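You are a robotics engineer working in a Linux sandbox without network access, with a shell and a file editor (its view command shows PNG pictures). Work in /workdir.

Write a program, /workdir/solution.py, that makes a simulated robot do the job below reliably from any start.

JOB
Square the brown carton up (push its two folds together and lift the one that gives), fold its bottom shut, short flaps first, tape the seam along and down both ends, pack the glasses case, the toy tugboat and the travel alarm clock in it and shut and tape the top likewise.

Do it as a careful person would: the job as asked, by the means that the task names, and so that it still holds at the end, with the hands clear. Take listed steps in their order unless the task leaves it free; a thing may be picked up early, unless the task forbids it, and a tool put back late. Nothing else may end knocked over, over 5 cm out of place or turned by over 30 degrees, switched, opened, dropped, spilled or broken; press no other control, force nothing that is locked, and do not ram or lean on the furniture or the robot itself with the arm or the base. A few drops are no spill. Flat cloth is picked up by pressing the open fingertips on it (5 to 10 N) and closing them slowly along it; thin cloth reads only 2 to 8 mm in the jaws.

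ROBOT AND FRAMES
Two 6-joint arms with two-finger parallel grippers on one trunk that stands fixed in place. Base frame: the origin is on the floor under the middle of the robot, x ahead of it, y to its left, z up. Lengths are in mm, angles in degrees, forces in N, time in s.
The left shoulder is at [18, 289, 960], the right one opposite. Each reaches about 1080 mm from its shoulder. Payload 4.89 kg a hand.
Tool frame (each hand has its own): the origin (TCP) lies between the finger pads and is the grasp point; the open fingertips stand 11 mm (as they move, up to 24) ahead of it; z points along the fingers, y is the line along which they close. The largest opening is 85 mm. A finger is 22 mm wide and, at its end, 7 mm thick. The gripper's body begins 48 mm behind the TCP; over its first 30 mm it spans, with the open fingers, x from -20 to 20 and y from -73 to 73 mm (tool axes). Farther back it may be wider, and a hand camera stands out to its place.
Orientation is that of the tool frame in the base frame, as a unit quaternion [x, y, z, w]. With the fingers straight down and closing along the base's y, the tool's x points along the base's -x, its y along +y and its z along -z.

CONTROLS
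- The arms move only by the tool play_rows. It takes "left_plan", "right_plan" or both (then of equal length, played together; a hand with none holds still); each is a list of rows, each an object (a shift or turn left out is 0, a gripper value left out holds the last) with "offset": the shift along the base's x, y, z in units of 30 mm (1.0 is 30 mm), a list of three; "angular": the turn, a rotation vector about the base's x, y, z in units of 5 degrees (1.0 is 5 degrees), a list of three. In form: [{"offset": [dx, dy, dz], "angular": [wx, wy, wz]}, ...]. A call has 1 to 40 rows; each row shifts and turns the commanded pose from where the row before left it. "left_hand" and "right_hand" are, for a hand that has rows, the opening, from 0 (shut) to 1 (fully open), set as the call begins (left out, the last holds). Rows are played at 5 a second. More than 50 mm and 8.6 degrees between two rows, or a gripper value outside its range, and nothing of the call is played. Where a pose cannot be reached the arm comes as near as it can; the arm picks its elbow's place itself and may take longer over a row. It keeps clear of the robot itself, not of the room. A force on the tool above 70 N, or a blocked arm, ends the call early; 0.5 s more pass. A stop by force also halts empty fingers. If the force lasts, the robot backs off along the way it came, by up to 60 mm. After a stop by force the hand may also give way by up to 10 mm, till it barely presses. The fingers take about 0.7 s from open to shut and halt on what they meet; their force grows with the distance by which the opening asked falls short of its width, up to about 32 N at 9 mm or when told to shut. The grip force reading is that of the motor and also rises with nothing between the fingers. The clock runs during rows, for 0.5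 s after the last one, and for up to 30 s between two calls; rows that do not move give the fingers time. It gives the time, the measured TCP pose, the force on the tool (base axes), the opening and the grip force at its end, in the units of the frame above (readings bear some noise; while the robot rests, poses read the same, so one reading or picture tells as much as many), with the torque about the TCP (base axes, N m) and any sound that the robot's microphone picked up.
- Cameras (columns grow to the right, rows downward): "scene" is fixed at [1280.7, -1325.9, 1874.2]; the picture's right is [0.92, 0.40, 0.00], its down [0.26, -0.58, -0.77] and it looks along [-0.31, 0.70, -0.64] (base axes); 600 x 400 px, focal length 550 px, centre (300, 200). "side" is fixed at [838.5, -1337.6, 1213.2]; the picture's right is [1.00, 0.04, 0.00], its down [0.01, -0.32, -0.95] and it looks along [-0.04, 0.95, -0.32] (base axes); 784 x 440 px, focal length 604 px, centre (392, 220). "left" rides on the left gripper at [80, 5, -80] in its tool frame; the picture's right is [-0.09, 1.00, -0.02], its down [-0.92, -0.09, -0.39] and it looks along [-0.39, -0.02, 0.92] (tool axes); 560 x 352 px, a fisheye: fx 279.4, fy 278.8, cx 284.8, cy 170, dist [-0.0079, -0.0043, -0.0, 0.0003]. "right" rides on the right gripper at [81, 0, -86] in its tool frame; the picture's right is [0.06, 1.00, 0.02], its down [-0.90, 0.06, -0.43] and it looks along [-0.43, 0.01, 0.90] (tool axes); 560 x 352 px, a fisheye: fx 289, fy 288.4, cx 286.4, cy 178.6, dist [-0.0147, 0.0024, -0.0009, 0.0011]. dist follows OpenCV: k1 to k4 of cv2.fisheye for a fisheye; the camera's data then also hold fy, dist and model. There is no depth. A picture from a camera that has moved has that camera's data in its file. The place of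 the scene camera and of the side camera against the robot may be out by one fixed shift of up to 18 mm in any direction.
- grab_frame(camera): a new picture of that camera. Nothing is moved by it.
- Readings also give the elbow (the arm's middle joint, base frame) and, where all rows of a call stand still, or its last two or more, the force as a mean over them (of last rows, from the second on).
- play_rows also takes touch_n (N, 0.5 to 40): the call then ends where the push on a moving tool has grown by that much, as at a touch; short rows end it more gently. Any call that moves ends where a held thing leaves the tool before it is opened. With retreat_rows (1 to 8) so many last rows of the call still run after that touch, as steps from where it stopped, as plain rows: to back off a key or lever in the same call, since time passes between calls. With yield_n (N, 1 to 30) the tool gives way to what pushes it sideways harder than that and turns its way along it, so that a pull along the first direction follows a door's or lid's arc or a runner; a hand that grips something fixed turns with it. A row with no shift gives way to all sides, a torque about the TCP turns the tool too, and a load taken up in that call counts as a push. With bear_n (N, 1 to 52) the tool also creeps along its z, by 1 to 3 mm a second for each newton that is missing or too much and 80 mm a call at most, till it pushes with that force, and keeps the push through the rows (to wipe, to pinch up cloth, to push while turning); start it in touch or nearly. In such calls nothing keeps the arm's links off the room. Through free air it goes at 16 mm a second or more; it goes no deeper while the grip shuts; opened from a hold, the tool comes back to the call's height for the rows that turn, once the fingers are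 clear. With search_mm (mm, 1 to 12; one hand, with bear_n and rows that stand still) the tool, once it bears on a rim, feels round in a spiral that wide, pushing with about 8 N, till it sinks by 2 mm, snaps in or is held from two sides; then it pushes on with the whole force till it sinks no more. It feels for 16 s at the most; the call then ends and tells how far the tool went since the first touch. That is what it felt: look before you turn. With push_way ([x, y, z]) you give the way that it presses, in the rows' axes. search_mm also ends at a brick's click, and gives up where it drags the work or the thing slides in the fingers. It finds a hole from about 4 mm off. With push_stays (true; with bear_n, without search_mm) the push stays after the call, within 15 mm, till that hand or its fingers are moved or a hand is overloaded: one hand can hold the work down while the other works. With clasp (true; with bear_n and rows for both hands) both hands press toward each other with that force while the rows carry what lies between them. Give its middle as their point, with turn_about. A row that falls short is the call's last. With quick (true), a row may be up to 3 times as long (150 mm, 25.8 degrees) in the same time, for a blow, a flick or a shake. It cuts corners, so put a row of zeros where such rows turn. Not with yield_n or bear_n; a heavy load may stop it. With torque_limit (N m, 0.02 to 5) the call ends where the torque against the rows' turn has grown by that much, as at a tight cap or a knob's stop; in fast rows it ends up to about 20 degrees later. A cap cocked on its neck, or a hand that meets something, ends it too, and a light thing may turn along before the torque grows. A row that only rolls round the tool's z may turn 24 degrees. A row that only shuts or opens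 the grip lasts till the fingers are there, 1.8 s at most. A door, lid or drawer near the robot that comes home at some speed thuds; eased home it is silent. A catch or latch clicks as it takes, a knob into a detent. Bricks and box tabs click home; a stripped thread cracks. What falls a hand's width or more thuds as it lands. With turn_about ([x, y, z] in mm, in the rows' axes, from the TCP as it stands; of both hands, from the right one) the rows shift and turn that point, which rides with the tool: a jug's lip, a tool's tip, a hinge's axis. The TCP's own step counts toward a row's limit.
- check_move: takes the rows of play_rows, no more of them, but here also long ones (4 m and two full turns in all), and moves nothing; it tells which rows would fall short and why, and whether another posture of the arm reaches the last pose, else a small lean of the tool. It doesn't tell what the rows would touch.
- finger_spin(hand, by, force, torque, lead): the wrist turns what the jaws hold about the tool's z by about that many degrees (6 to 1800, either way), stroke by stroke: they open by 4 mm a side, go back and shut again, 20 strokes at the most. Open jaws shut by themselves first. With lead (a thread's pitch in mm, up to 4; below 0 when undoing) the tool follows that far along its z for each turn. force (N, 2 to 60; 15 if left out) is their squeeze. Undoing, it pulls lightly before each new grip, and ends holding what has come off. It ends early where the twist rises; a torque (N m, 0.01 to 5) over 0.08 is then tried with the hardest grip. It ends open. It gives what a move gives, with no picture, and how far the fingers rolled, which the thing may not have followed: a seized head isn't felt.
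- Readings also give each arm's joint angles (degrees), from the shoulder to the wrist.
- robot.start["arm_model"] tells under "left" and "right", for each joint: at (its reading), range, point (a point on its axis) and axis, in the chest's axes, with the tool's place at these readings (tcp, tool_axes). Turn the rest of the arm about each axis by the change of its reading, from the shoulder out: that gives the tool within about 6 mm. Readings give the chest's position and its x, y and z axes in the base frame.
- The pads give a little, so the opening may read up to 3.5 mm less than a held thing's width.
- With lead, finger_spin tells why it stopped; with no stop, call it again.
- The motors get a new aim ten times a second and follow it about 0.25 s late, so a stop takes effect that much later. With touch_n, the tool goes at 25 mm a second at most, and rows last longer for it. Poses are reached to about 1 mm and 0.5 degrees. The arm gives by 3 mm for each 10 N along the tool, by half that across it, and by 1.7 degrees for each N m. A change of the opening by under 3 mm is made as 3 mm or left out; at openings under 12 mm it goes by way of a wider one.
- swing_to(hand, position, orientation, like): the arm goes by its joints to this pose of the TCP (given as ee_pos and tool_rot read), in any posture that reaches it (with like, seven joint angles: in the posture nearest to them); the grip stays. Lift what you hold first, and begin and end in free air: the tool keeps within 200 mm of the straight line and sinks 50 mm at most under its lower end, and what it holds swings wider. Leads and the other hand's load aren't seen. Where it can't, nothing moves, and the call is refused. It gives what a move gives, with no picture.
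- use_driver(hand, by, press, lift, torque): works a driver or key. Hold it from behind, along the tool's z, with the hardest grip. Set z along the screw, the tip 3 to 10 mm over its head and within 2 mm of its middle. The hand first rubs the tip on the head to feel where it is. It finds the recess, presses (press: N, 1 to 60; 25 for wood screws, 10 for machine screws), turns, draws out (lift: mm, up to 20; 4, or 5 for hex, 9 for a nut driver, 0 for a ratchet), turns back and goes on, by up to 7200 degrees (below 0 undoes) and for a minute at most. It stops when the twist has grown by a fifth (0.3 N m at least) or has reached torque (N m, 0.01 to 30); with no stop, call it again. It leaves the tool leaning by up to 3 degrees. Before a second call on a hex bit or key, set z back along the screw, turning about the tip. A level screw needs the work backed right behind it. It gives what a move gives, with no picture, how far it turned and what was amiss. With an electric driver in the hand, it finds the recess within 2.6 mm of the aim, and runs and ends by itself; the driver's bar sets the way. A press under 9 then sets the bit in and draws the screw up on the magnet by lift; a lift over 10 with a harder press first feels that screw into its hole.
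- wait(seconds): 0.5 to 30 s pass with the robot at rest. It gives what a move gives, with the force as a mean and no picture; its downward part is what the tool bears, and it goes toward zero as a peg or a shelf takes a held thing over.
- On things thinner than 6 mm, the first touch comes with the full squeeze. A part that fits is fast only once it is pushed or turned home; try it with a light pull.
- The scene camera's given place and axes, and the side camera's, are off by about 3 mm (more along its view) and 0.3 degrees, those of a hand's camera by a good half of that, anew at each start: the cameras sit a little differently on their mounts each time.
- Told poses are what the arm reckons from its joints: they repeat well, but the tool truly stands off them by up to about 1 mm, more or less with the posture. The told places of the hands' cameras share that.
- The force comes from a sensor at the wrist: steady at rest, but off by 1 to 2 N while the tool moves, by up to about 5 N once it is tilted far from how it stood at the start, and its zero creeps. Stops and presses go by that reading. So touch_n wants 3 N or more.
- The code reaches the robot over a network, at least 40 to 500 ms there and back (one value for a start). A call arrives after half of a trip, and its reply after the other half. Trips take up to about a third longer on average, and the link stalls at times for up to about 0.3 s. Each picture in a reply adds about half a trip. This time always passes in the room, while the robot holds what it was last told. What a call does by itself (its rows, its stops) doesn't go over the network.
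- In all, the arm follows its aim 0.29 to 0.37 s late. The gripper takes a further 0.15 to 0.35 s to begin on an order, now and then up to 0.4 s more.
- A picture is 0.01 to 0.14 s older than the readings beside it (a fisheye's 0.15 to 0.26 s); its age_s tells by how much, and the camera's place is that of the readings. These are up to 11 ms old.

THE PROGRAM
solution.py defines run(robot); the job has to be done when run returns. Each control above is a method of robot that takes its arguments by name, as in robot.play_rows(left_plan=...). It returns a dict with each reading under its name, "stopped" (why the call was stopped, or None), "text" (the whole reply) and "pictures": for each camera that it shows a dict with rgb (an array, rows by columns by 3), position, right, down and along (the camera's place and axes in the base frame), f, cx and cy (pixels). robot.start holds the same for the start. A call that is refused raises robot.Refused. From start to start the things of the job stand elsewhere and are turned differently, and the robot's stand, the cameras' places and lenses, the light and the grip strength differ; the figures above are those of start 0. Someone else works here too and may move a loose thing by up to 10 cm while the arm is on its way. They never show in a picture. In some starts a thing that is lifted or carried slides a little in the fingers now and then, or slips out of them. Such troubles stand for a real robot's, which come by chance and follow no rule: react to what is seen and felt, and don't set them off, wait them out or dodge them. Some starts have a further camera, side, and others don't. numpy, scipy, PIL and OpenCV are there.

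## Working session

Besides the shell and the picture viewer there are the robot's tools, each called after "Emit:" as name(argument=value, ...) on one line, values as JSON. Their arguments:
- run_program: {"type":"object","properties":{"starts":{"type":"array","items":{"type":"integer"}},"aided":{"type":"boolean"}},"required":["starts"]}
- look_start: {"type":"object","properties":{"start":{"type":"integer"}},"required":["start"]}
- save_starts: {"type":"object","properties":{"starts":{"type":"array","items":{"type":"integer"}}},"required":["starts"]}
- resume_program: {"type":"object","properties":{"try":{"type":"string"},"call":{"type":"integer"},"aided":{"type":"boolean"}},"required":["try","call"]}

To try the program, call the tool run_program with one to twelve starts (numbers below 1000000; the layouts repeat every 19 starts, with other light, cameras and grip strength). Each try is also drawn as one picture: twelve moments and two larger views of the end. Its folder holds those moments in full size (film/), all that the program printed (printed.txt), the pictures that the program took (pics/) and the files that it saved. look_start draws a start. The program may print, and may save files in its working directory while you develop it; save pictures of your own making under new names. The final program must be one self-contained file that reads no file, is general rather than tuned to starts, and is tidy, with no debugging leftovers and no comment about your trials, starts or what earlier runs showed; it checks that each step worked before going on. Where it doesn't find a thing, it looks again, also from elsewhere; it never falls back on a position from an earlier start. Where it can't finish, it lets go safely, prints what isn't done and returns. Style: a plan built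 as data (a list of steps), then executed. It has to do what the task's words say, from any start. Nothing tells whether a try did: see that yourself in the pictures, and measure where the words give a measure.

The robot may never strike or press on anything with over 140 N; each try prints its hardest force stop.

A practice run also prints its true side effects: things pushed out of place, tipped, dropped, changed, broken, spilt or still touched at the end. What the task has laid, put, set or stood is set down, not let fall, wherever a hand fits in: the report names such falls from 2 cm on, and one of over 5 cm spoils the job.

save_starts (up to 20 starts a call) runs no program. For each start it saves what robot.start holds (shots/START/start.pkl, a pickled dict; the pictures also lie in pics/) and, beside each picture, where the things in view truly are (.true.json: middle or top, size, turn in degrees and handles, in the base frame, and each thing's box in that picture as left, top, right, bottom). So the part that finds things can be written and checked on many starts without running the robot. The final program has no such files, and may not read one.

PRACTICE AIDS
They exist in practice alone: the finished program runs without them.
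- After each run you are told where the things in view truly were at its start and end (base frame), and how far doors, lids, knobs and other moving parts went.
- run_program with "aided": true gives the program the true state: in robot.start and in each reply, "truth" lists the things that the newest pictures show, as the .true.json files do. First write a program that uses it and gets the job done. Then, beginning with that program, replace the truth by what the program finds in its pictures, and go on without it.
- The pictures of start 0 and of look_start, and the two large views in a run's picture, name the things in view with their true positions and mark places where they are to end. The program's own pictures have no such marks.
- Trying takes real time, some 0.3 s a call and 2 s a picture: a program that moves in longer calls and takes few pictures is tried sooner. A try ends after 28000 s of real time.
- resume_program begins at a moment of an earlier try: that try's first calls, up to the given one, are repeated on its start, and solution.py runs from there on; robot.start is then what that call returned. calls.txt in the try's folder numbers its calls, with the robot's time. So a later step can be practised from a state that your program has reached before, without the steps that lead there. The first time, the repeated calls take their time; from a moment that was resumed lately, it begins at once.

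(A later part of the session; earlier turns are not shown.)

```bash
cd /workdir && cat src/e_things.py src/f_moves.py
```

```text
# ---------------------------------------------------------------- the things, each in a frame that lies on the table

Shape = collections.namedtuple('Shape', 'name tint bodies bounds balls', defaults=[NOTHING])
CARTON, GUN, CASE, BOAT, CLOCK, LEAFLET = 'carton', 'tape gun', 'glasses case', 'toy tugboat', 'alarm clock', 'leaflet'
GOODS = (CASE, BOAT, CLOCK)
HALF_LENGTH, HALF_WIDTH, HALF_HEIGHT, FLAP = 113.75, 78.5, 50.0, 74.0
AJAR = 45.0
ROLLER = np.array([141.5, -50.5, 29])


def card(*bodies):
    points = np.vstack(bodies)
    return Shape(CARTON, 'brown', list(bodies), np.column_stack([points.min(0), points.max(0)]))


def lying(near, far):
    return card(block((-HALF_LENGTH, HALF_LENGTH), (-near, far), (0, 2 * HALF_WIDTH)))


def standing(middle, short=0, near=0, far=None):
    """The carton with its middle at that height, and its upper flaps (short, long at -y, long at +y) folded by these angles."""
    def flap(out, hinge, half, angle):
        return np.array([out * hinge + np.cross(Z, out) * along + Z * rim + leaning(-out, angle) * up
                         for along in (-half, half) for up in (0, FLAP)])

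    rim = middle + HALF_HEIGHT
    return card(*[flap(out, HALF_LENGTH, HALF_WIDTH - 5, short) - 4 * Z for out in (-X, X)],
                flap(-Y, HALF_WIDTH, HALF_LENGTH - 5, near), flap(Y, HALF_WIDTH, HALF_LENGTH - 5, near if far is None else far),
                block((-HALF_LENGTH, HALF_LENGTH), (-HALF_WIDTH, HALF_WIDTH), (0, rim)))


def closed(middle):
    """The carton with its upper flaps down; its bounds leave them room to spring back."""
    return standing(middle, 90, 90)._replace(bounds=standing(middle, 90, AJAR).bounds)


def small(name, tint, size, outline, low, high):
    """A thing to be packed. Its tint shows within an outline, of which the half at +y is given, between two heights."""
    x, y, z = np.array(size) / 2
    body = prism([(u, side * v) for u, v in outline for side in (-1, 1)], low, high)
    return Shape(name, tint, [body], ((-x, x), (-y, y), (0, 2 * z)),
                 block(np.array([-1, 0, 1]) * max(x - y, 0), [0], [z], [max(y, z) + 6]))


def tent(*profile):
    """The standing leaflet; as the light falls, its front shows alone or together with its prop."""
    body = np.array([(x, y, z) for x in (-210, 210) for y, z in profile], float)
    return Shape(LEAFLET, 'printed', [body], ((-210, 210), (-96, 96), (0, 265)))


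FLAT = card(block((-185, 185), (-123, 123), (2, 9)))._replace(
    balls=block(np.linspace(-185, 185, 13), np.linspace(-123, 123, 9), [5], [0]))
LABEL = block((25, 125), (-30, 30), [8])
TAPE_ROLL = prism(circle(38, 10, 55) + circle(141, -50, 14), 0, 56)
HUB = prism(circle(36.5, 10, 36), 54, 55)
TAPE_GUN = Shape(GUN, 'red', [block((-153, -26), (-26, -6), (13, 46)), HUB], ((-154, 154), (-63, 63), (0, 58)),
                 np.array([(x, y, 29, 34) for x, y in circle(38, 10, 23)[::3] + [(95, -20), (130, -40)]]
                          + [(x, -16, 29, 22) for x in (-50, -90, -132)]))
FLIP = turn_about(np.array([0, -2, 29]), X, 180)
PLATE = prism([(-42, -32), (-42, 25), (64, 26), (146, -46), (138, -56)], 0, 2)
OVERTURNED_GUN = Shape(GUN, 'warm or bright',
                       [apply(FLIP, body) for body in (TAPE_GUN.bodies[0], PLATE, prism(circle(38, 10, 53), 5, 55))],
                       ((-154, 154), (-67, 59), (0, 66)), TAPE_GUN.balls * (1, -1, 1, 1))
GLASSES_CASE = small(CASE, 'blue', (140, 52, 32), [(-70, 18), (-62, 26), (62, 26), (70, 18)], 4, 28)
SHAPES = [
    tent((-96, 0), (40, 265)),
    tent((-96, 0), (40, 265), (96, 0)),
    TAPE_GUN,
    OVERTURNED_GUN,
    FLAT,
    GLASSES_CASE,
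    small(CASE, 'blue', (140, 32, 52), [(-69, 14), (69, 14)], 4, 48),
    small(BOAT, 'red', (92, 42, 44), [(-46, 14), (-36, 21), (15, 21), (46, 0)], 6, 22),
    small(BOAT, 'red', (92, 60, 42), [(-44, 11), (44, 11)], 2, 40),
    small(CLOCK, 'yellow', (30, 56, 54), [(-14, 27), (14, 27)], 3, 49),
    small(CLOCK, 'yellow', (54, 56, 30), [(-26, 27), (26, 27)], 2, 28)]


def box_around(pose, bounds):
    return pose @ frame(np.mean(bounds, 1)), np.ptp(bounds, axis=1) / 2




# ---------------------------------------------------------------- manoeuvres: lists of moves in a thing's frame

Move = collections.namedtuple('Move', 'kind ways options')
LEG = 47


def move(kind, *moments, **options):
    """A move through moments, each of which gives poses by hand. `kind` names the method of Worker that makes it."""
    return Move(kind, {hand: [moment[hand] for moment in moments] for hand in (moments[0] if moments else ())}, options)


def within(place, moves):
    return [each._replace(ways={hand: [place @ pose for pose in way] for hand, way in each.ways.items()}) for each in moves]


def together(one, two):
    return [a._replace(ways={**a.ways, **b.ways}) for a, b in zip(one, two)]


def grip_on(shape, along, lean, camera):
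    """A grip across a thing's y axis; the hand leans toward the thing's +x, and the camera is on that (+1) side or not."""
    point = (along, -16, 32) if shape is TAPE_GUN else (along, 0, max(31, shape.bounds[2][1] - 16))
    return tool_at(point, leaning(X, lean), camera * X)


def using_grips(shape):
    """The hands and grips with which a thing can be put to its use."""
    if shape.name == GUN:
        return [('right', GUN_GRIP)]
    along, lean = {CASE: (-10, -10), BOAT: (0, -10), CLOCK: (0, 25)}[shape.name]
    return [(hand, grip_on(shape, along * camera, lean * camera, camera)) for hand in HANDS for camera in (1, -1)]


def slipped(grip, x, y, sag):
    """Where the gun is, in the frame in which it was taken, after it has slid and sagged in the jaws."""
    return moved(turn_about(grip[:3, 3], Y, sag), (x, y, 0))


def made_up(grip, slide, sag):
    """The grip that puts the roller of a gun that has slipped where it belongs."""
    return turn_about(ROLLER, Y, 0.35 * sag) @ inv(slipped(grip, slide, 0, sag)) @ grip


def carrying_grips(shape):
    """The hands and grips with which a thing can be carried: plain ones, then those for tight corners."""
    spare = shape.bounds[0][1] - 32
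    plain, tight = [(0, 0, lean) for lean in (0, -25, 25)], [(90, 0, lean) for lean in (0, -30, 30)]
    if shape is TAPE_GUN:
        plain, tight = [(0, -60, lean) for lean in (0, -25, -50)], [(0, -60, 25)]
    elif shape is OVERTURNED_GUN:
        plain, tight = [(0, -33, lean) for lean in (0, -20, 20)], []
    elif spare > 0:
        tight = [(0, side * spare / 2, side * lean) for side in (-1, 1) for lean in (20, 42)]
    return [[(hand, turn(Z, yaw) @ grip_on(shape, along, lean, camera))
             for hand in HANDS for yaw, along, lean in kind for camera in (1, -1)] for kind in (plain, tight)]


def grip_width(shape, grip):
    if shape.name == GUN:
        return 22 if grip[0, 3] < -45 else 56
    return np.ptp(shape.bounds, axis=1) @ np.abs(grip[:3, 1])


def holding(kind, shape, hand, grip):
    load = np.column_stack([apply(inv(grip), shape.balls[:, :3]), shape.balls[:, 3]])
    return move(kind, hand=hand, width=grip_width(shape, grip), load=load)


def picking(shape, hand, grip):
    return [move('fly', {hand: moved(grip, 75 * Z)}, opening=grip_width(shape, grip) + 22),
            move('verify', name=shape.name, hands=[hand]),
            move('creep', {hand: grip}),
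            move('verify', name=shape.name, hands=[hand]),
            holding('take', shape, hand, grip),
            move('glide', {hand: moved(grip, 75 * Z)})]


def putting(shape, hand, grip):
    return [holding('hold', shape, hand, grip),
            move('fly', {hand: moved(grip, (120 if shape.name == GUN else 75) * Z)}),
            move('land', {hand: grip}),
            move('release', hand=hand, opening=grip_width(shape, grip) + 22),
            move('glide', {hand: moved(grip, 75 * Z)})]


def borrowing(shape, hand, grip):
    return picking(shape, hand, grip) + putting(shape, hand, grip)


def righting(hand, by_plate, by_handle):
    """The other hand takes the gun by its roll, turns it round as it hangs, and gives it back."""
    def passing(giver, grip, new_grip):
        return [holding('hold', TAPE_GUN, giver, grip),
                move('fly', {giver: grip}),
                move('fly', {OTHER[giver]: new_grip @ frame(-110 * Z)}, opening=STROKE),
                move('creep', {OTHER[giver]: new_grip}),
                holding('take', TAPE_GUN, OTHER[giver], new_grip),
                move('release', hand=giver, opening=STROKE),
                move('glide', {giver: grip @ frame(-(220 if giver == hand else 110) * Z)})]

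    sagged = turn_about(by_plate[:3, 3], Y, -9) @ by_plate
    return (within(ON_EDGE, passing(hand, FLIP @ sagged, ROLL_GRIP))
            + within(turn(Z, 180) @ ON_EDGE, passing(OTHER[hand], ROLL_GRIP, by_handle)))


def dragging(name, hand, touch, force, places, **options):
    """Fingertips press on a thing's top and take it along over the table, through poses given in its own frame."""
    return [move('fly', {hand: moved(touch @ frame(-30 * Z), 35 * Z)}, **options),
            move('verify', name=name, hands=[hand]),
            move('feel', {hand: moved(touch, 5 * Z)}, {hand: moved(touch, -force / 2.5 * Z)}, force=force, stiffness=3),
            move('glide', *[{hand: place @ moved(touch, -force / 2.5 * Z)} for place in places], step=8),
            move('glide', {hand: places[-1] @ moved(touch, 60 * Z)})]


def fingering(name, hand, touch, pull):
    return dragging(name, hand, touch, 19 if name == GUN else 5, [pull], opening=0)


def raking(name, hand, touch, pull):
    """The far end of the glasses case, held on edge, stands in for a fingertip."""
    return [holding('hold', GLASSES_CASE, hand, RAKE_GRIP)] + dragging(name, hand, touch, 8, [pull])


def purchases(means, shape, home, pull):
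    """The points of its top by which an arm that comes from `home` can draw a thing along `pull` without tipping it."""
    if shape is not TAPE_GUN:
        return [shape.bounds[2][1] * Z]
    hub, handle_end = np.array([38, 10, 56]), np.array([-138, -16, 47])
    if means is raking:
        return [hub - beyond * pull for beyond in (25, 20, 15)]
    return [handle_end, hub + 10 * home, hub + 20 * home]


def squaring(lifter):
    """Pushes the flat carton's folds together, raises the one at +x and bends the walls well past square."""
    def hold(push, lean=0):
        return tool_at((push - 185, 0, 1 + 22 * sin(lean)), leaning(-X, lean), -X, (-11, 0, 21))

    def lift(angle, push=0):
        lean, up = np.interp(angle, [40, 90], [0, -15]), np.interp(angle, [10, 50], [7.7, 20])
        radius, up = (np.interp(angle, [108, 125], [130, 112]), 0) if angle > 90 - lean else (150, up)
        point = (35 + radius * cos(angle) + 3.5 * sin(angle) - push, 0,
                 3.5 + radius * sin(angle) - 3.5 * cos(angle) * min(1, angle / 40))
        return tool_at(point, leaning(X, lean), X, (-11, 0, 21 - up))

    def both(angle, push, z=0):
        return {holder: moved(hold(push, np.interp(angle, [20, 80], [0, 35])), z * Z),
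                lifter: moved(lift(angle, push * (angle <= 20)), z * Z)}

    holder = OTHER[lifter]
    rise = [(3, 8), (4, 8), (6, 8), (8, 7.2), (10, 5.6), (13, 4), (16, 2.8), (20, 1.6)] + [(a, 2) for a in range(25, 111, 5)]
    return [move('fly', both(2, -14, 60), opening=51),
            move('verify', name=CARTON, hands=HANDS),
            move('glide', both(2, -14), step=10),
            move('feel', both(2, 2), both(2, 8), force=40, stiffness=6.6),
            move('glide', *[both(*each) for each in rise]),
            move('glide', {holder: moved(hold(-30, 35), 3 * Z)}, {holder: moved(hold(-60, 30), 100 * Z)},
                 {holder: moved(hold(-60, 10), 170 * Z)}),
            move('bear', *[{lifter: lift(angle)} for angle in range(115, 146, 5)], force=12),
            move('dwell', seconds=4),
            move('glide', *[{lifter: lift(angle)} for angle in range(125, 64, -10)], {lifter: moved(lift(65), (45, 0, 60))})]


def turning(hand, before, after, degrees, lean, bias, goal=np.eye(4)):
    """One hand's share in clasping the carton by its ends and rolling it over, its middle from height `before` to `after`."""
    def clasp(place, height, share, gap):
        pose = tool_at(out * (HALF_LENGTH + gap), leaning(out, lean), camera * Z, (11 * camera, 0, 21))
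        return {hand: place @ frame(height * Z) @ turn(X, bias + (share - 0.5) * degrees) @ pose}

    start, aloft = np.eye(4), 168 if degrees else before + 20
    out, camera = MIRROR[hand] * X, 1 if lean > 42 else -1
    return [move('fly', clasp(start, before + 30, 0, 50), opening=51),
            move('verify', name=CARTON, hands=HANDS),
            move('glide', clasp(start, before, 0, 40)),
            move('feel', clasp(start, before, 0, 1), clasp(start, before, 0, -4), force=12, stiffness=3.5, step=7),
            move('glide', clasp(start, aloft, 0, -4),
                 *[clasp(place, aloft, (k + 1) / 15, -4) for k, place in enumerate(between(start, goal, 15))]),
            move('glide', clasp(goal, after + 1, 1, -4), step=10),
            move('glide', clasp(goal, after + 1, 1, 15), step=5),
            move('glide', clasp(goal, after + 30, 1, 35))]


def folding_short(middle):
    """Bends both short flaps far in, so that they stay nearly shut."""
    def on_flaps(angle, off=0, up=0):
        poses = {}
        for hand, side in MIRROR.items():
            out = side * X
            point = out * 112 + Z * (middle + 44 + up) + leaning(-out, angle) * 55 + leaning(out, 90 - angle) * (2 + off)
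            poses[hand] = tool_at(point, leaning(out, 20), out, (np.interp(angle, [40, 100], [-11, 11]), 0, 24.5))
        return poses

    return [move('fly', on_flaps(0, 25, 60), opening=0),
            move('verify', name=CARTON, hands=HANDS),
            move('glide', on_flaps(0, 25), *[on_flaps(angle) for angle in np.linspace(0, 124, 14)], step=12),
            move('dwell', seconds=5, bearing=dict.fromkeys(HANDS, 1)),
            move('glide', on_flaps(100), on_flaps(80), on_flaps(60), on_flaps(30, 0, 90))]


def folding_long(middle, hand, side):
    """Folds a long flap by bearing on its edge, which doesn't push the carton away."""
    def on_edge(angle, up=0):
        hinge = out * 76.75 + Z * (middle + 48 + 1.75 * sin(angle) + up)
        point = hinge + leaning(-out, angle) * np.interp(angle, [15, 35], [72, 76])
        contact = np.interp(angle, [20, 75], [-2, -5]), 0, 21
        return {hand: tool_at(point, leaning(out, np.interp(angle, [30, 75], [15, 26])), out, contact)}

    out = side * Y
    return [move('fly', on_edge(0, 40), opening=51),
            move('glide', on_edge(0, 10)),
            move('creep', *[on_edge(angle) for angle in range(0, 76, 5)], force=25),
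            move('dwell', seconds=5, bearing={hand: 2.5}),
            move('glide', on_edge(60, 3), on_edge(45, 3), on_edge(30, 3), on_edge(20, 70), on_edge(-25, 110))]


def folding_first(middle, hand, side):
    """Folds a long flap while the other hand keeps the short ones down."""
    weight = tool_at(Z * (middle + 44) - 41 * side * Y, leaning(-side * Y, 14), -side * Y, (11, 0, 11))
    down, up = {OTHER[hand]: weight}, {OTHER[hand]: moved(weight, (0, 10 * side, 115))}
    return [move('fly', up, opening=STROKE),
            move('creep', down, force=15),
            *folding_long(middle, hand, side),
            move('glide', up)]


def taping(middle, grip, along, lean, twist):
    """The left hand keeps the flaps down while the gun rolls up one end, along the seam and down the other end."""
    def gun(x, z, pitch):
        nose = X * cos(pitch) - Z * sin(pitch)
        return {'right': frame((x, 0, z), np.column_stack([nose, np.cross(Y, nose), Y])) @ frame(-ROLLER) @ grip}

    def astride(z):
        return {'left': tool_at((70, 0, z), leaning(X, 24), X, (11, 0, 11))}

    def beside(z):
        camera = 1 if lean < 40 else -1
        return {'left': placed(along, -66, z, twist - 90) @ tool_at(0 * Z, leaning(X, lean), camera * X, (11 * camera, 0, 22.5))}

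    return within(placed(0, 0, middle + HALF_HEIGHT, 180), [
        holding('hold', TAPE_GUN, 'right', grip),
        move('fly', astride(95), opening=STROKE),
        move('verify', name=CARTON, hands=['left']),
        move('feel', astride(40), astride(0), astride(-2), force=16, stiffness=3),
        move('fly', gun(-185, -30, 72)),
        move('gauge', hand='right', grip=grip),
        move('roll', gun(-140, -LEG, 72), *[gun(-126, z, 72) for z in np.linspace(-LEG, -7, 4)], force=5.6, stiffness=0.6),
        move('hear', sound='rip'),
        move('glide', gun(-129, -7, 75), gun(-129, 3, 85), gun(-124, 12, 92), gun(-114, 16, 100), step=5),
        move('roll', gun(-104, 17, 108), *[gun(x, 12, 108) for x in np.linspace(-104, -25, 4)], force=7.5, stiffness=2.3),
        move('glide', astride(50)),
        move('fly', beside(55), opening=40),
        move('feel', beside(4), beside(-3), force=14, stiffness=3),
        move('roll', gun(-25, 14, 108), *[gun(x, 12, 108) for x in np.linspace(-25, 106, 5)], force=7.5, stiffness=2.3),
        move('glide', gun(106, 15, 112), gun(116, 16, 124), gun(126, 11, 134), gun(131, 1, 141), step=5),
        move('roll', gun(131, -8, 141), *[gun(126, z, 141) for z in np.linspace(-8, -LEG, 4)], force=5.6, stiffness=0.7),
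        move('glide', gun(120, -LEG, 124), step=5),
        move('hear', sound='snap'),
        move('glide', gun(150, 8 - LEG, 124), gun(175, 10, 120)),
        move('glide', beside(60))])


def tapings(middle):
    """For planning: each way to tape, every move made once with the gun sitting true and once with it sagged."""
    grips = [made_up(GUN_GRIP, 0, sag) for sag in (0, 8)]
    return [list(itertools.chain(*zip(*[taping(middle, grip, *weight) for grip in grips]))) for weight in WEIGHTS]


def packing(shape, hand, grip):
    """Lowers a thing to its place on the carton's floor; the hand is tilted so that it fits between the flaps."""
    x, y, tilt = {CASE: (-15, -26, -18), BOAT: (-15, 26, 18), CLOCK: (91 - shape.bounds[0][1] / 2, 0, 0)}[shape.name]
    height = 8 + grip[2, 3] * cos(tilt) + grip_width(shape, grip) / 2 * abs(sin(tilt))
    pose = frame((x, y, height)) @ turn(X, tilt) @ turn(Z, 180 * (grip[0, 0] > 0)) @ frame(axes=grip[:3, :3])
    return [holding('hold', shape, hand, grip),
            move('fly', {hand: moved(pose, 205 * Z)}),
            move('verify', name=CARTON, hands=[hand]),
            move('land', {hand: pose}),
            holding('hold', shape, hand, grip),
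            move('release', hand=hand, opening=grip_width(shape, grip) + 8),
            move('glide', {hand: pose @ frame(-25 * Z)}, {hand: moved(pose, 205 * Z)}, step=12)]


GUN_GRIP = grip_on(TAPE_GUN, -54, -37, 1)
ROLL_GRIP = tool_at((28, 52, 30), Y, X)
ON_EDGE = frame((-28, 30, 60)) @ turn(X, 90)
RAKE_GRIP = tool_at((-54, 0, 26), leaning(X, -50), X)

# The variants among which the roomiest is chosen.
CLASPS = list(itertools.product((55, 45, 65, 28, 36), (0, 15, -15, 30)))
WEIGHTS = [(0, 30, 20), (0, 50, 20), (50, 55, 0)]
SLANTS = {fingering: [tool_at(0 * Z, leaning(X, lean), Z) @ turn(Z, roll) @ frame((9, -roll / 4, -22))
                      for lean in range(21, 72, 3) for roll in (0, -20, 20)],
          raking: [turn(Y, pitch) @ turn(X, -roll * side) @ frame((-66, -24 * side, 12 * cos(roll) - 16)) @ RAKE_GRIP
                   for roll in (78, 65) for pitch in range(28, 15, -3) for side in (-1, 1)]}
FOLDS = list(itertools.product(HANDS, (1, -1)))
```

```bash
cd /workdir && cat src/g_bench.py src/a_geometry.py
```

```text
# ---------------------------------------------------------------- finding the things

class Bench(Arms):
    """The arms together with what they have found out about the table and the things on it."""

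    def __init__(self, robot):
        super().__init__(robot)
        self.places, self.shapes, self.mounts, self.doubts = {}, {}, {}, {}
        self.forms = {shape.name: [each for each in SHAPES if each.name == shape.name] for shape in SHAPES}

    def note(self, name, pose, shape=None):
        self.places[name], self.shapes[name] = pose, shape or self.shapes[name]
        self.things[name] = box_around(pose, self.shapes[name].bounds)
        if name == LEAFLET:
            self.things[name] = box_around(pose @ frame((0, -96, 0)) @ turn(X, -24), ((-210, 210), (0, 170), (0, 295)))

    def shot(self, hand):
        picture = self.robot.grab_frame(camera=hand)['pictures'][hand]
        axes = Rotation.from_matrix(np.column_stack([picture[axis] for axis in ('right', 'down', 'along')])).as_matrix()
        self.mounts[hand] = inv(self.pose(hand)) @ frame(picture['position'], axes)
        return picture, tuple(map(np.concatenate, zip(*[self.balls(each) for each in HANDS])))

    def sight(self, shot, without):
        """The table as a picture shows it, without some of the known things."""
        sight = Sight(shot, self.top, HALF_TABLE - 10, 1.5)
        sight.seen &= ~sight.covered([corners(BODY[0])])
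        sight.seen &= ~sight.covered([apply(self.places[name], body * 1.04) for name in without
                                      for body in self.shapes[name].bodies + [TAPE_ROLL] * (name == GUN)])
        return sight.balance()

    def others(self, name):
        return [other for other in self.places if other != name and other in self.things]

    def rest(self, *hands):
        for hand in hands:
            if distance(self.aim[hand], lookout(hand))[0] > 5:
                self.travel(hand, lookout(hand))

    def make_way(self, hand, poses):
        """Takes the other arm aside if it is near to where a hand is to go."""
        if mutual_gap(self.balls(hand, joints_for(hand, poses)), self.balls(OTHER[hand])).min() < 60:
            self.rest(OTHER[hand])

    def overview(self):
        """Pictures of the whole table, taken by both hands from high up."""
        shots = []
        for ahead, lean in ((150, 15), (0, -10)):
            self.play({hand: lookout(hand, ahead, lean) for hand in HANDS}, rest=3, grips=dict.fromkeys(HANDS, STROKE))
            shots += [self.shot(hand) for hand in HANDS]
        return shots

    def look(self, box, margin, sides, tilts=(0, 15, 30, 45, 55)):
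        """Takes a camera to where it sees all of a box, leaning toward one of the sides, and takes a picture."""
        points, views = corners(box), []
        target = points.mean(0)
        for hand, side in sides.items():
            poses, costs = [], []
            for tilt, around, roll in itertools.product(tilts, range(-50, 51, 25), range(0, 360, 30)):
                toward = apply(turn(Z, around), unit(side * (1, 1, 0)))
                camera = tool_at(target, leaning(toward, tilt), toward) @ turn(Z, roll)
                local = apply(inv(camera), points)
                back = max(((np.abs(local[:, :2]) + margin) / (0.9, 0.42) - local[:, 2:]).max(), 250)
                poses.append(camera @ frame(-Z * back) @ turn(X, -9) @ inv(self.mounts[hand]))
                costs.append(tilt + back / 10 + abs(around) / 3)
            q = joints_for(hand, np.array(poses))
            for k in np.flatnonzero(joint_room(q) > 6):
                views.append((costs[k] + 0.1 * np.abs(q[k] - self.joints(hand)).max(), hand, poses[k], q[k]))
        for _, hand, pose, q in sorted(views, key=lambda view: view[0]):
            balls, resting = self.balls(hand, q, STROKE), self.balls(OTHER[hand], joints_for(OTHER[hand], lookout(OTHER[hand])))
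            if min(own_gap(balls), self.room_gap(balls), mutual_gap(balls, resting)) > 25:
                if box_gap(self.balls(OTHER[hand]), box) < 150:
                    self.rest(OTHER[hand])
                self.make_way(hand, [pose])
                self.travel(hand, pose, STROKE)
                return self.shot(hand)
        raise Trouble('no camera gets the view that is needed')

    def is_taped(self, top):
        """Whether a band of another colour shows along the seam and down each end of the carton."""
        def share(shot, face, length, contrast):
            sight = Sight(shot, face, (length / 2, 60), 1)
            colour = cv2.blur(sight.colour, (5, 1))
            middle, sides = np.median(colour[48:72], 0), np.median(np.vstack([colour[:24], colour[-24:]]), 0)
            print('   ', (100 * np.linalg.norm(middle - sides, axis=-1))[::int(length / 10)].round().astype(int))  # DEBUG
            return np.mean(np.linalg.norm(middle - sides, axis=-1) > contrast)

        place, shares = self.places[CARTON], []
        for end in (place, place @ turn(Z, 180)):
            edge = box_around(end, ((40, HALF_LENGTH), (-60, 60), (top - 70, top)))
            shot = self.look(edge, 25, dict.fromkeys(HANDS, end[:3, 0]), (45, 55))
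            shares += [share(shot, end @ frame((55, 0, top)), 110, 0.04),
                       share(shot, end @ frame((HALF_LENGTH, 0, top - 23)) @ turn(Y, 90), 36, 0.3)]
        return min(shares) > 0.7

    def is_packed(self, name):
        """Whether enough of a thing's tint stands out from the floor of the open carton, deep shadows aside."""
        place = self.locate(CARTON)
        shot = self.look(self.things[CARTON], 50, {hand: MIRROR[hand] * place[:3, 0] for hand in HANDS}, (0, 15))
        sight = Sight(shot, place @ frame(30 * Z), (HALF_LENGTH, HALF_WIDTH))
        light = sight.colour.max(-1)
        sight.seen &= light > np.median(light) - 0.4
        sight.colour -= light[..., None]
        sight.colour -= np.median(sight.colour[sight.seen], 0)
        area = np.sum(sight.shows(self.shapes[name].tint) > 0) * sight.cell ** 2
        print('  packed', name, area)  # DEBUG
        return area > {CASE: 2500, BOAT: 300, CLOCK: 500}[name]

    def recognise(self, name, sights, least):
        """Notes where, and in which of its forms, the sights show a thing. Returns whether they do so well enough."""
        def merit(pair):
            found, form = pair
            quality = found.quality - 0.25 * (form is OVERTURNED_GUN)
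            return quality > least, quality if name == GUN else found.cover * (1 + 0.01 * (pair is fits[0]))

        fits = [(search(sights, shape.tint, shape.bodies), shape) for shape in self.forms[name]]
        (pose, _, _), shape = best = max(fits, key=merit)
        seen(self, name, fits, sights)  # DEBUG
        if not merit(best)[0]:
            return False
        middle = frame(np.mean(shape.bounds, 1))
        ways = [pose, pose @ middle @ turn(Z, 180) @ inv(middle)]
        if shape is FLAT:
            pose = max(ways, key=lambda way: sum(sight.shows('white')[sight.covered([apply(way, LABEL)])].clip(0).sum()
                                                 for sight in sights))
        elif name == CARTON:
            pose = min(ways, key=lambda way: way[1, 0])
        self.note(name, pose, shape)
        return True

    def locate(self, name):
        """Finds a thing anew: where it was, then around there, then anywhere on the table."""
        misses = 0
        for _ in range(6):
            before = self.things[name]
            sides = {hand: shoulder(hand) - before[0][:3, 3] for hand in HANDS}
            if name == CARTON and len(self.shapes[name].bodies) > 1:
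                sides = {hand: MIRROR[hand] * before[0][:3, 0] for hand in HANDS}
            shot = self.look(before, 25 + 0.3 * before[1][2] + 60 * (misses % 2), sides)
            if self.recognise(name, [self.sight(shot, self.others(name))], 0.55):
                shift = distance(before[0], self.things[name][0])[0]
                if shift > 7:
                    self.doubts.pop(name, None)
                if shift < 40:
                    return self.places[name]
            else:
                misses += 1
                if misses % 2 == 0:
                    self.rest(*HANDS)
                    self.find_all(self.overview())
        raise Unseen('the %s is not to be seen as it should be' % name)

    def find_all(self, shots):
        """Looks for every thing in the pictures; returns the names of those it did not find."""
        found = []
        for name in self.forms:
            if self.recognise(name, [self.sight(shot, found) for shot in shots], 0.35):
                found.append(name)
        return [name for name in self.forms if name not in found]

    def bare_spot(self, shots):
        """A spot of the table within easy reach, far from the things and from all that shows a colour."""
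        spots = block(range(400, 850, 25), range(-400, 401, 25), [self.table])
        free = [box_gap((spots[:, None], np.zeros(1)), box) for box in self.things.values()] + [self.on_table(spots)]
        for sight in (self.sight(shot, []) for shot in shots):
            coloured = sight.points[cv2.blur(np.ptp(sight.colour, axis=-1) * sight.seen, (7, 7)) > 0.45][::20]
            free.append(np.linalg.norm(spots[:, None] - coloured, axis=-1).min(-1, initial=110))
        return spots[np.argmax(np.min(free, 0) - 0.1 * np.linalg.norm(spots[:, :2] - AHEAD, axis=1))]

    def feel_table(self, spot):
        """Touches the table with shut fingers, for its exact height."""
        hand = 'left' if spot[1] > 0 else 'right'
        self.travel(hand, tool_at(spot + 35 * Z, Z, -X, (0, 0, fingertip(0))), 0)
        if not self.shift({hand: -110 * Z}, step=3, touch_n=4):
            raise Trouble('the table is not where it seems to be')
        self.shift({hand: 6 * Z}, rest=3)
        self.press({hand: -Z}, 8, 3.3, self.forces())
        self.table = self.pose(hand)[2, 3] - fingertip(0)
        self.shift({hand: 60 * Z})
        self.rest(hand)

    def find_table(self, shots):
        self.top, self.places, self.things = table_pose(shots, self.table), {}, {}
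        missing = self.find_all(shots)
        marker = self.places[LEAFLET][:3, 3] if LEAFLET in self.places else 2 * self.top[:3, 3]
        side = np.sign(apply(inv(self.top), marker)[1])
        self.things['wall'] = (self.top @ frame((0, side * (HALF_TABLE[1] + 200), 0)), np.array([2500, 200, 2000]))
        return missing


def lookout(hand, ahead=0, lean=-10):
    return tool_at((520 + ahead, 230 if hand == 'left' else -400, 1250), leaning(-X, lean), -X)
"""Squares up a flat carton, tapes its bottom, packs three things into it and tapes its top.

Lengths are in mm, angles in degrees, forces in N. Poses are 4 x 4 matrices in the robot's base frame.
"""
import collections
import contextlib
import itertools
import math
import re

import cv2
import numpy as np
from scipy.optimize import minimize
from scipy.spatial.transform import Rotation


class Trouble(Exception):
    """A step could not be done, or its check failed."""


class Unseen(Trouble):
    """A thing does not show in the pictures."""


class OutOfReach(Trouble):
    """A thing lies where neither hand can get at it."""


# ---------------------------------------------------------------- poses

X, Y, Z = np.eye(3)
HANDS = ('left', 'right')
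OTHER = {'left': 'right', 'right': 'left'}


def sin(degrees):
    return np.sin(np.radians(degrees))


def cos(degrees):
    return np.cos(np.radians(degrees))


def unit(vector):
    return np.asarray(vector, float) / np.linalg.norm(vector)


def frame(origin=(0, 0, 0), axes=np.eye(3)):
    pose = np.eye(4)
    pose[:3, :3], pose[:3, 3] = axes, origin
    return pose


def turn(axis, degrees):
    return frame(axes=Rotation.from_rotvec(unit(axis) * math.radians(degrees)).as_matrix())


def turn_about(point, axis, degrees):
    return frame(point) @ turn(axis, degrees) @ frame(-point)


def placed(x, y, z, yaw):
    return frame((x, y, z)) @ turn(Z, yaw)


def moved(pose, by):
    return frame(by) @ pose


def inv(pose):
    return np.linalg.inv(pose)


def apply(pose, points):
    return np.asarray(points, float) @ pose[:3, :3].T + pose[:3, 3]


def spread(poses, points):
    """The points as each of many poses places them."""
    return poses[..., None, :3, 3] + points @ np.swapaxes(poses[..., :3, :3], -1, -2)


def yaw_of(pose):
    return math.degrees(math.atan2(pose[1, 0], pose[0, 0]))


def wrap(degrees, period=360):  # DEBUG
    return (degrees + period / 2) % period - period / 2  # DEBUG


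def distance(a, b):
    """How far two poses are apart, as a length and an angle."""
    return np.linalg.norm(a[:3, 3] - b[:3, 3]), math.degrees(Rotation.from_matrix(a[:3, :3].T @ b[:3, :3]).magnitude())


def between(a, b, count):
    """count poses on the straight way from a to b, b included."""
    spin = Rotation.from_matrix(b[:3, :3] @ a[:3, :3].T).as_rotvec()
    return [frame(a[:3, 3] + (b - a)[:3, 3] * t, Rotation.from_rotvec(spin * t).as_matrix() @ a[:3, :3])
            for t in np.arange(1, count + 1) / count]


def tool_at(point, back, camera, contact=(0, 0, 0)):
    """Tool pose with its point `contact` at `point`, the wrist toward `back` and the camera toward `camera`."""
    z = -unit(back)
    x = unit(camera - z * (camera @ z))
    return frame(point, np.column_stack([x, np.cross(z, x), z])) @ frame(-np.asarray(contact, float))


def leaning(toward, degrees):
    return Z * cos(degrees) + toward * sin(degrees)
```

```bash
cd /workdir && cat src/d_vision.py && sed -n 100,113p src/a_geometry.py && cat src/c_motion.py
```

```text
# ---------------------------------------------------------------- seeing

AHEAD = (700, 0)
Fit = collections.namedtuple('Fit', 'pose quality cover')


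def prism(outline, low, high):
    return np.array([(x, y, z) for x, y in outline for z in (low, high)], float)


def block(*spans):
    return np.array(list(itertools.product(*spans)), float)


def circle(x, y, radius):
    return [(x + radius * cos(a), y + radius * sin(a)) for a in range(0, 360, 20)]


def corners(box):
    return apply(box[0], block(*[(-h, h) for h in box[1]]))


class Sight:
    """A hand camera's picture, cast onto a rectangle of a plane and divided into cells."""

    def __init__(self, shot, plane, half, cell=2.0):
        picture, (centres, radii) = shot
        self.plane, self.half, self.cell = plane, np.array(half[:2], float), cell
        self.eye = apply(inv(plane), picture['position'])
        u, v = np.meshgrid(*[np.arange(-h, h, cell, dtype=np.float32) for h in self.half])
        self.points = apply(plane, np.stack([u, v, 0 * u], -1))
        rays = self.points - picture['position']
        rays /= np.linalg.norm(rays, axis=-1, keepdims=True)
        x, y, z = (rays @ picture[axis] for axis in ('right', 'down', 'along'))
        angle = np.arctan2(np.hypot(x, y), z)
        scale = angle * np.polyval([*picture['dist'][::-1], 1], angle ** 2) / (np.hypot(x, y) + 1e-9)
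        column = np.float32(picture['cx'] - 0.5 + picture['f'] * scale * x)
        row = np.float32(picture['cy'] - 0.5 + picture['fy'] * scale * y)
        height, width = picture['rgb'].shape[:2]
        self.seen = (angle < 0.93) & (column > 1) & (column < width - 2) & (row > 1) & (row < height - 2)
        self.colour = np.log(cv2.remap(np.float32(picture['rgb']), column, row, cv2.INTER_LINEAR) + 4)
        toward = centres - picture['position']
        tangent = (toward ** 2).sum(-1) - radii ** 2
        behind = (rays[::3, ::3] @ toward[tangent > 0].T > np.sqrt(tangent[tangent > 0])).any(-1)
        self.seen &= cv2.resize(np.uint8(behind), self.seen.shape[::-1]) == 0

    def cast(self, points):
        """Outline, in cells, of a convex body as it appears on the plane."""
        local = apply(inv(self.plane), points) - self.eye
        flat = self.eye[:2] + local[:, :2] * (self.eye[2] / np.maximum(-local[:, 2:], 20))
        return cv2.convexHull(np.float32((flat + self.half) / self.cell))[:, 0]

    def covered(self, bodies):
        return filled(map(self.cast, bodies), self.seen.shape)

    def balance(self, where=True):
        """Takes the table's grey, as it appears in `where`, for neutral."""
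        dull = self.seen & where & (np.ptp(self.colour, axis=-1) < 0.33)
        if dull.sum() > 200:
            grey = np.median(self.colour[dull], 0)
            near = dull & (np.ptp(self.colour - grey, axis=-1) < 0.12) & (np.abs(self.colour - grey)[..., 1] < 0.35)
            self.colour = self.colour - (np.median(self.colour[near], 0) if near.any() else grey)
        return self

    def shows(self, tint):
        """For each cell, from -1 (surely not of this tint) over 0 (unseen, or white) to 1 (surely so)."""
        r, g, b = np.moveaxis(self.colour, -1, 0)
        white = np.minimum(b - 0.35, 0.25 - np.abs(r - b))
        margin = {'blue': lambda: b - r - 0.22,
                  'red': lambda: np.minimum(r - 2 * g + b - 0.15, r - g - 0.33),
                  'yellow': lambda: np.minimum(g - b - 0.25, 2 * g - r - b - 0.2),
                  'brown': lambda: np.minimum(r - b - 0.2, 0.5 - r + g),
                  'white': lambda: white,
                  'warm or bright': lambda: np.maximum(r - b - 0.3, g - 0.3),
                  'printed': lambda: cv2.morphologyEx(cv2.medianBlur(white * self.seen, 3), cv2.MORPH_CLOSE, np.ones((81, 81))),
                  'grey': lambda: np.minimum(2 * (0.12 - np.ptp(self.colour, axis=-1)), 0.3 - g)}[tint]()
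        return np.float32(np.clip(margin / 0.1, np.clip(white / 0.1, -1, 0), 1) * self.seen)


def filled(outlines, shape):
    mask = np.zeros(shape, np.uint8)
    for outline in outlines:
        cv2.fillConvexPoly(mask, np.int32(16 * outline), 1, shift=4)
    return mask > 0


def enclosed(values, outlines):
    """Sum of a map within the union of convex outlines."""
    points = np.vstack(outlines)
    low, high = np.clip([points.min(0) - 1, points.max(0) + 2], 0, values.shape[::-1]).astype(int)
    window = values[low[1]:high[1], low[0]:high[0]]
    return float(window[filled([outline - low for outline in outlines], window.shape)].sum()) if window.size else 0


def fit(sights, tint, bodies, guesses, posed):
    """Finds the pose, posed(x, y, angle), in which convex bodies cover their tint best."""
    def pose_of(p):
        return posed(p[0], p[1], math.degrees(p[2] / size))

    def cost(p):
        there = [apply(pose_of(p), body) for body in bodies]
        return -sum(enclosed(values, [sight.cast(body) for body in there]) for sight, values in zip(sights, maps))

    def descend(p, reach, within):
        simplex = np.vstack([p, p + reach * np.eye(3)])
        return minimize(cost, p, method='Nelder-Mead', options={'initial_simplex': simplex, 'xatol': within, 'fatol': 1e9}).x

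    size = np.abs(np.vstack(bodies)[:, :2]).max()
    maps = [cv2.GaussianBlur(sight.shows(tint), (0, 0), min(size / 30, 4)) for sight in sights]
    starts = sorted((np.array([x, y, math.radians(yaw) * size]) for x, y, yaw in guesses), key=cost)[:4]
    best = descend(min((descend(p, size / 5, 2) for p in starts), key=cost), 3, 0.1)
    return Fit(pose_of(best), likeness(sights, tint, bodies, pose_of(best)), -cost(best))


def likeness(sights, tint, bodies, pose):
    """From 0 to 1: how much of the bodies' outline is seen, with their tint within it and none without."""
    inside, outside, rim = [], [], 0
    for sight in sights:
        values = sight.shows(tint)
        mask, brush = np.uint8(sight.covered([apply(pose, body) for body in bodies])), np.ones((3, 3), np.uint8)
        inner = cv2.erode(mask, brush, iterations=2) > cv2.erode(mask, brush, iterations=5)
        outer = cv2.dilate(mask, brush, iterations=5) > cv2.dilate(mask, brush, iterations=2)
        inside += list(values[inner & (values != 0)] > 0)
        outside += list(values[outer & sight.seen] <= 0)
        rim = max(rim, np.count_nonzero(values[inner]) / max(inner.sum(), 1))
    return np.mean(inside or 0) * np.mean(outside or 0) * math.sqrt(rim)


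def doubt(sights, tint, bodies):
    """From -1 to 1: how much better bodies would cover their tint if they lay a finger's width aside, or nowhere."""
    def gain(others):
        changes = np.concatenate([(values * (sight.covered(others) * 1 - mask)).ravel()
                                  for sight, values, mask in zip(sights, maps, masks)])
        return changes.sum() / (np.abs(changes).sum() + 60)

    maps, masks = [sight.shows(tint) for sight in sights], [sight.covered(bodies) for sight in sights]
    return max([gain([])] + [gain([body + (x, y, 0) for body in bodies]) for x, y in circle(0, 0, 18)[::2]])


def search(sights, tint, bodies):
    """Tries the bodies on each patch of their tint that has about the right size; returns the best fit."""
    middle = (bodies[-1].min(0) + bodies[-1].max(0)) / 2
    footprint = sum(cv2.contourArea(cv2.convexHull(np.float32(body[:, :2]))) for body in bodies)
    spots = []
    for sight in sights:
        solid = cv2.morphologyEx(np.uint8(sight.shows(tint) > 0), cv2.MORPH_OPEN, np.ones((3, 3), np.uint8))
        _, _, stats, centres = cv2.connectedComponentsWithStats(solid)
        for area, centre in zip(stats[1:, 4] * sight.cell ** 2, centres[1:] * sight.cell - sight.half):
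            spot = centre + (sight.eye[:2] - centre) * middle[2] / sight.eye[2]
            if 0.08 < area / footprint < 6 and all(np.linalg.norm(spot - other) > 25 for other in spots):
                spots.append(spot)
    fits = [fit(sights, tint, bodies, [(*(spot - apply(turn(Z, yaw), middle)[:2]), yaw) for yaw in range(0, 360, 8)],
                lambda x, y, yaw: sights[0].plane @ placed(x, y, 0, yaw)) for spot in spots]
    fits = [each for each in fits if np.all(np.abs(apply(inv(sights[0].plane) @ each.pose, middle)[:2]) < sights[0].half)]
    return max(fits, key=lambda each: each.quality ** 3 * each.cover, default=Fit(None, 0, 0))


def table_level(shots):
    """Height of the level plane on which the pictures agree best about the outline of the flat carton."""
    def outline(shot, z):
        sight, brush = Sight(shot, frame((*AHEAD, z)), (450, 600), 6), np.ones((15, 15), np.uint8)
        sight.balance(np.linalg.norm(sight.points[..., :2] - AHEAD, axis=-1) < 250)
        brown = cv2.morphologyEx(np.float32(sight.shows('brown') > 0), cv2.MORPH_OPEN, brush)
        return np.dstack(np.gradient(cv2.GaussianBlur(brown, (0, 0), 2))), cv2.erode(np.uint8(sight.seen), brush) > 0

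    def agreement(z):
        pairs = itertools.combinations([outline(shot, z) for shot in shots], 2)
        one, two = np.hstack([(a[in_a & in_b], b[in_a & in_b]) for (a, in_a), (b, in_b) in pairs])
        return (one * two).sum() / math.sqrt((one ** 2).sum() * (two ** 2).sum() + 1)

    rough = max(range(620, 840, 15), key=agreement)
    return float(max(range(rough - 9, rough + 10, 3), key=agreement))


def table_pose(shots, level):
    """Pose of the table-sized rectangle that holds the most grey and has the sharpest edges."""
    def rectangle(yaw):
        grey, sharp = (cv2.warpAffine(m, cv2.getRotationMatrix2D((200, 200), yaw, 1), (400, 400)) for m in (votes, edges))
        columns, rows = (2 * HALF_TABLE // 5 + 1).tolist()
        score = cv2.boxFilter(grey, -1, (columns, rows), normalize=False, borderType=cv2.BORDER_CONSTANT)
        for (axis, reach, line), side in itertools.product(((1, columns // 2, (1, rows)), (0, rows // 2, (columns, 1))), (-1, 1)):
            rim = sharp * (np.roll(grey, 3 * side, axis) > 0)
            score += 3 * np.roll(cv2.boxFilter(rim, -1, line, normalize=False), -reach * side, axis)
        _, most, _, (column, row) = cv2.minMaxLoc(score)
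        return most, plane @ turn(Z, yaw) @ frame((5 * column - 1000, 5 * row - 1000, 0))

    plane = frame((*AHEAD, level))
    sights = [Sight(shot, plane, (1000, 1000), 5) for shot in shots]
    for sight in sights:
        sight.seen &= ~sight.covered([corners(BODY[0])])
        sight.balance(np.linalg.norm(sight.points[..., :2] - AHEAD, axis=-1) < 250)
    agreed, seen = sum(sight.shows('grey') > 0 for sight in sights), sum(sight.seen * 1 for sight in sights)
    votes = np.float32(np.where(agreed > 0.6 * seen, np.minimum(seen, 2) / 2, np.where(seen > 0, -0.4, -0.05)))
    edges = np.float32(sum(np.tanh(8 * np.sqrt(np.square(np.gradient(sight.colour, axis=(0, 1))).sum((0, 3)))) * sight.seen
                           for sight in sights))
    return max((rectangle(yaw) for yaw in np.arange(0, 180, 0.5)), key=lambda found: found[0])[1]
            for t in np.arange(1, count + 1) / count]


def tool_at(point, back, camera, contact=(0, 0, 0)):
    """Tool pose with its point `contact` at `point`, the wrist toward `back` and the camera toward `camera`."""
    z = -unit(back)
    x = unit(camera - z * (camera @ z))
    return frame(point, np.column_stack([x, np.cross(z, x), z])) @ frame(-np.asarray(contact, float))


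def leaning(toward, degrees):
    return Z * cos(degrees) + toward * sin(degrees)


# ---------------------------------------------------------------- moving the arms

HALF_TABLE = np.array([600, 350])


class Arms:
    """Drives both arms, and keeps them clear of each other, the table and the boxes in `things`."""

    def __init__(self, robot):
        self.robot = robot
        self.reply = robot.wait(seconds=0.5)
        self.aim = {hand: self.pose(hand) for hand in HANDS}
        self.load = {hand: NOTHING for hand in HANDS}
        self.table, self.top = 0.0, None
        self.things = {}
        self.sounds = []

    def pose(self, hand):
        return frame(self.reply[hand + '_ee_pos'], Rotation.from_quat(self.reply[hand + '_tool_rot']).as_matrix())

    def joints(self, hand):
        return np.delete(np.array(self.reply[hand + '_joint angles'], float), 2)

    def opening(self, hand):
        return self.reply[hand + '_opening']

    def force(self, hand):
        return np.array(self.reply.get(hand + '_mean force') or self.reply[hand + '_contact_force'], float)

    def forces(self):
        return {hand: self.force(hand) for hand in HANDS}

    def balls(self, hand, q=None, opening=None):
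        riding = np.vstack([hand_balls(self.opening(hand) if opening is None else opening), self.load[hand]])
        return arm_balls(hand, self.joints(hand) if q is None else q, riding)

    def boxes(self, skip):
        return [box for name, box in self.things.items() if name not in skip]

    def room_gap(self, balls):
        moving = part(balls, MOVING)
        gaps = [box_gap(moving, box) for box in self.things.values()]
        return np.min(gaps + [(moving[0][..., 2] - moving[1]).min(-1) - self.table], 0)

    def gap(self, hand, q, opening):
        balls = self.balls(hand, q, opening)
        return np.min([own_gap(balls), mutual_gap(balls, self.balls(OTHER[hand])), self.room_gap(balls)], 0)

    def on_table(self, points):
        """How far points lie within the table's edges."""
        return (HALF_TABLE - np.abs(apply(inv(self.top), points)[..., :2])).min(-1)

    def cover(self, hand, q):
        """A measure of how far a hand's load is within the table's edges, and how low."""
        middle = spread(skeleton(hand, q)[-1], self.load[hand][:, :3]).mean(-2)
        return np.minimum(self.on_table(middle), self.table + 450 - middle[..., 2]) / 3

    def wait(self, seconds):
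        self.reply = self.robot.wait(seconds=seconds)

    def play(self, ways, step=40, rest=2, grips=None, **options):
        """Moves hands together through their lists of poses. Returns whether a touch ended the move."""
        ways = {hand: way if isinstance(way, list) else [way] for hand, way in ways.items()}
        rows = {hand: [self.aim[hand]] for hand in ways}
        for goals in zip(*ways.values()):
            spans = [distance(rows[hand][-1], goal) for hand, goal in zip(ways, goals)]
            count = max(max(1, math.ceil(length / step), math.ceil(angle / min(8, step / 2))) for length, angle in spans)
            for hand, goal in zip(ways, goals):
                rows[hand] += between(rows[hand][-1], goal, count)
        rows = {hand: poses[1:] + poses[-1:] * rest for hand, poses in rows.items()}
        while all(rows.values()):
            plans = {hand + '_plan': as_rows(self.aim[hand], poses[:40]) for hand, poses in rows.items()}
            openings = {hand + '_hand': width / STROKE for hand, width in (grips or {}).items()}
            self.reply = self.robot.play_rows(**plans, **openings, **options)
            self.sounds += re.findall('heard: (.*)', self.reply['text'])
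            stop, short = self.reply['stopped'] or '', re.search('.*out of reach.*', self.reply['text'])
            for hand, poses in rows.items():
                self.aim[hand] = self.pose(hand) if stop or short else poses[:40][-1]
            if short:
                raise Trouble(short.group())
            if 'held thing left' in stop and not any(len(self.load[hand]) for hand in ways):
                done = int(re.search(r'row (\d+)', stop).group(1)) - 1
                rows = {hand: between(self.aim[hand], poses[done], 3) + poses[done + 1:] for hand, poses in rows.items()}
            elif 'as much as was asked' in stop:
                return True
            elif stop:
                raise Trouble(stop)
            else:
                rows = {hand: poses[40:] for hand, poses in rows.items()}
        return False

    def shift(self, ways, **options):
        return self.play({hand: moved(self.aim[hand], by) for hand, by in ways.items()}, **options)

    def press(self, ways, force, stiffness, zero):
        """Edges hands along their ways until they push with about that force more than `zero`."""
        gone, step, slack = 0, 0, 0.4 + 0.08 * force
        for _ in range(24):
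            missing = force - np.mean([(zero[hand] - self.force(hand)) @ way for hand, way in ways.items()])
            if -slack < missing < 0.4 + 0.08 * force:
                return
            if missing * step < 0:
                stiffness, slack = 1.4 * stiffness, 2 * slack
            step = np.clip(missing / stiffness, -7, 7)
            gone += step
            if abs(gone) > 32:
                break
            self.shift({hand: step * way for hand, way in ways.items()}, step=3.5, rest=3)
        raise Trouble('the %s hand does not feel what it should press on' % ' and the '.join(ways))

    def grip(self, hand, width):
        self.play({hand: self.aim[hand]}, rest=6, grips={hand: width})

    def travel(self, hand, goal, opening=None, margin=25):
        """Takes one hand through free air to a pose; a load stays low and over the table if it can."""
        def keeps(measure, at_ends, q):
            away = np.abs(q[:, None] - ends).max(-1)
            return np.all(measure > np.minimum((at_ends - 2 + 0.6 * away).min(-1), margin))

        def is_free(q):
            return keeps(self.gap(hand, q, widest), gaps, q)

        def is_careful(q):
            return keeps(self.cover(hand, q), self.cover(hand, ends), q) and is_free(q)

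        ends = np.array([self.joints(hand), joints_for(hand, goal)])
        if joint_room(ends[1]) < 0:
            raise Trouble('the %s hand cannot reach %s' % (hand, goal[:3, 3].round()))
        widest = max(self.opening(hand), opening or 0)
        gaps = self.gap(hand, ends, widest)
        if gaps[1] < 0:
            raise Trouble('there is no room for the %s arm at %s' % (hand, goal[:3, 3].round()))
        chain = find_route(*ends, is_careful) if len(self.load[hand]) else None
        chain = chain or find_route(*ends, is_free)
        if chain is None:
            raise Trouble('the %s arm finds no way to %s' % (hand, goal[:3, 3].round()))
        postures = [q for a, b in zip(chain, chain[1:]) for q in np.linspace(a, b, int(np.abs(b - a).max() / 4) + 2)[1:]]
        way = list(skeleton(hand, np.array(postures))[-1][:-1]) + [goal]
        self.play({hand: way}, step=45, grips=None if opening is None else {hand: opening})


def as_rows(start, poses):
    return [{'offset': ((b - a)[:3, 3] / 30).tolist(),
             'angular': (Rotation.from_matrix(b[:3, :3] @ a[:3, :3].T).as_rotvec(degrees=True) / 5).tolist()}
            for a, b in zip([start] + poses, poses)]
```

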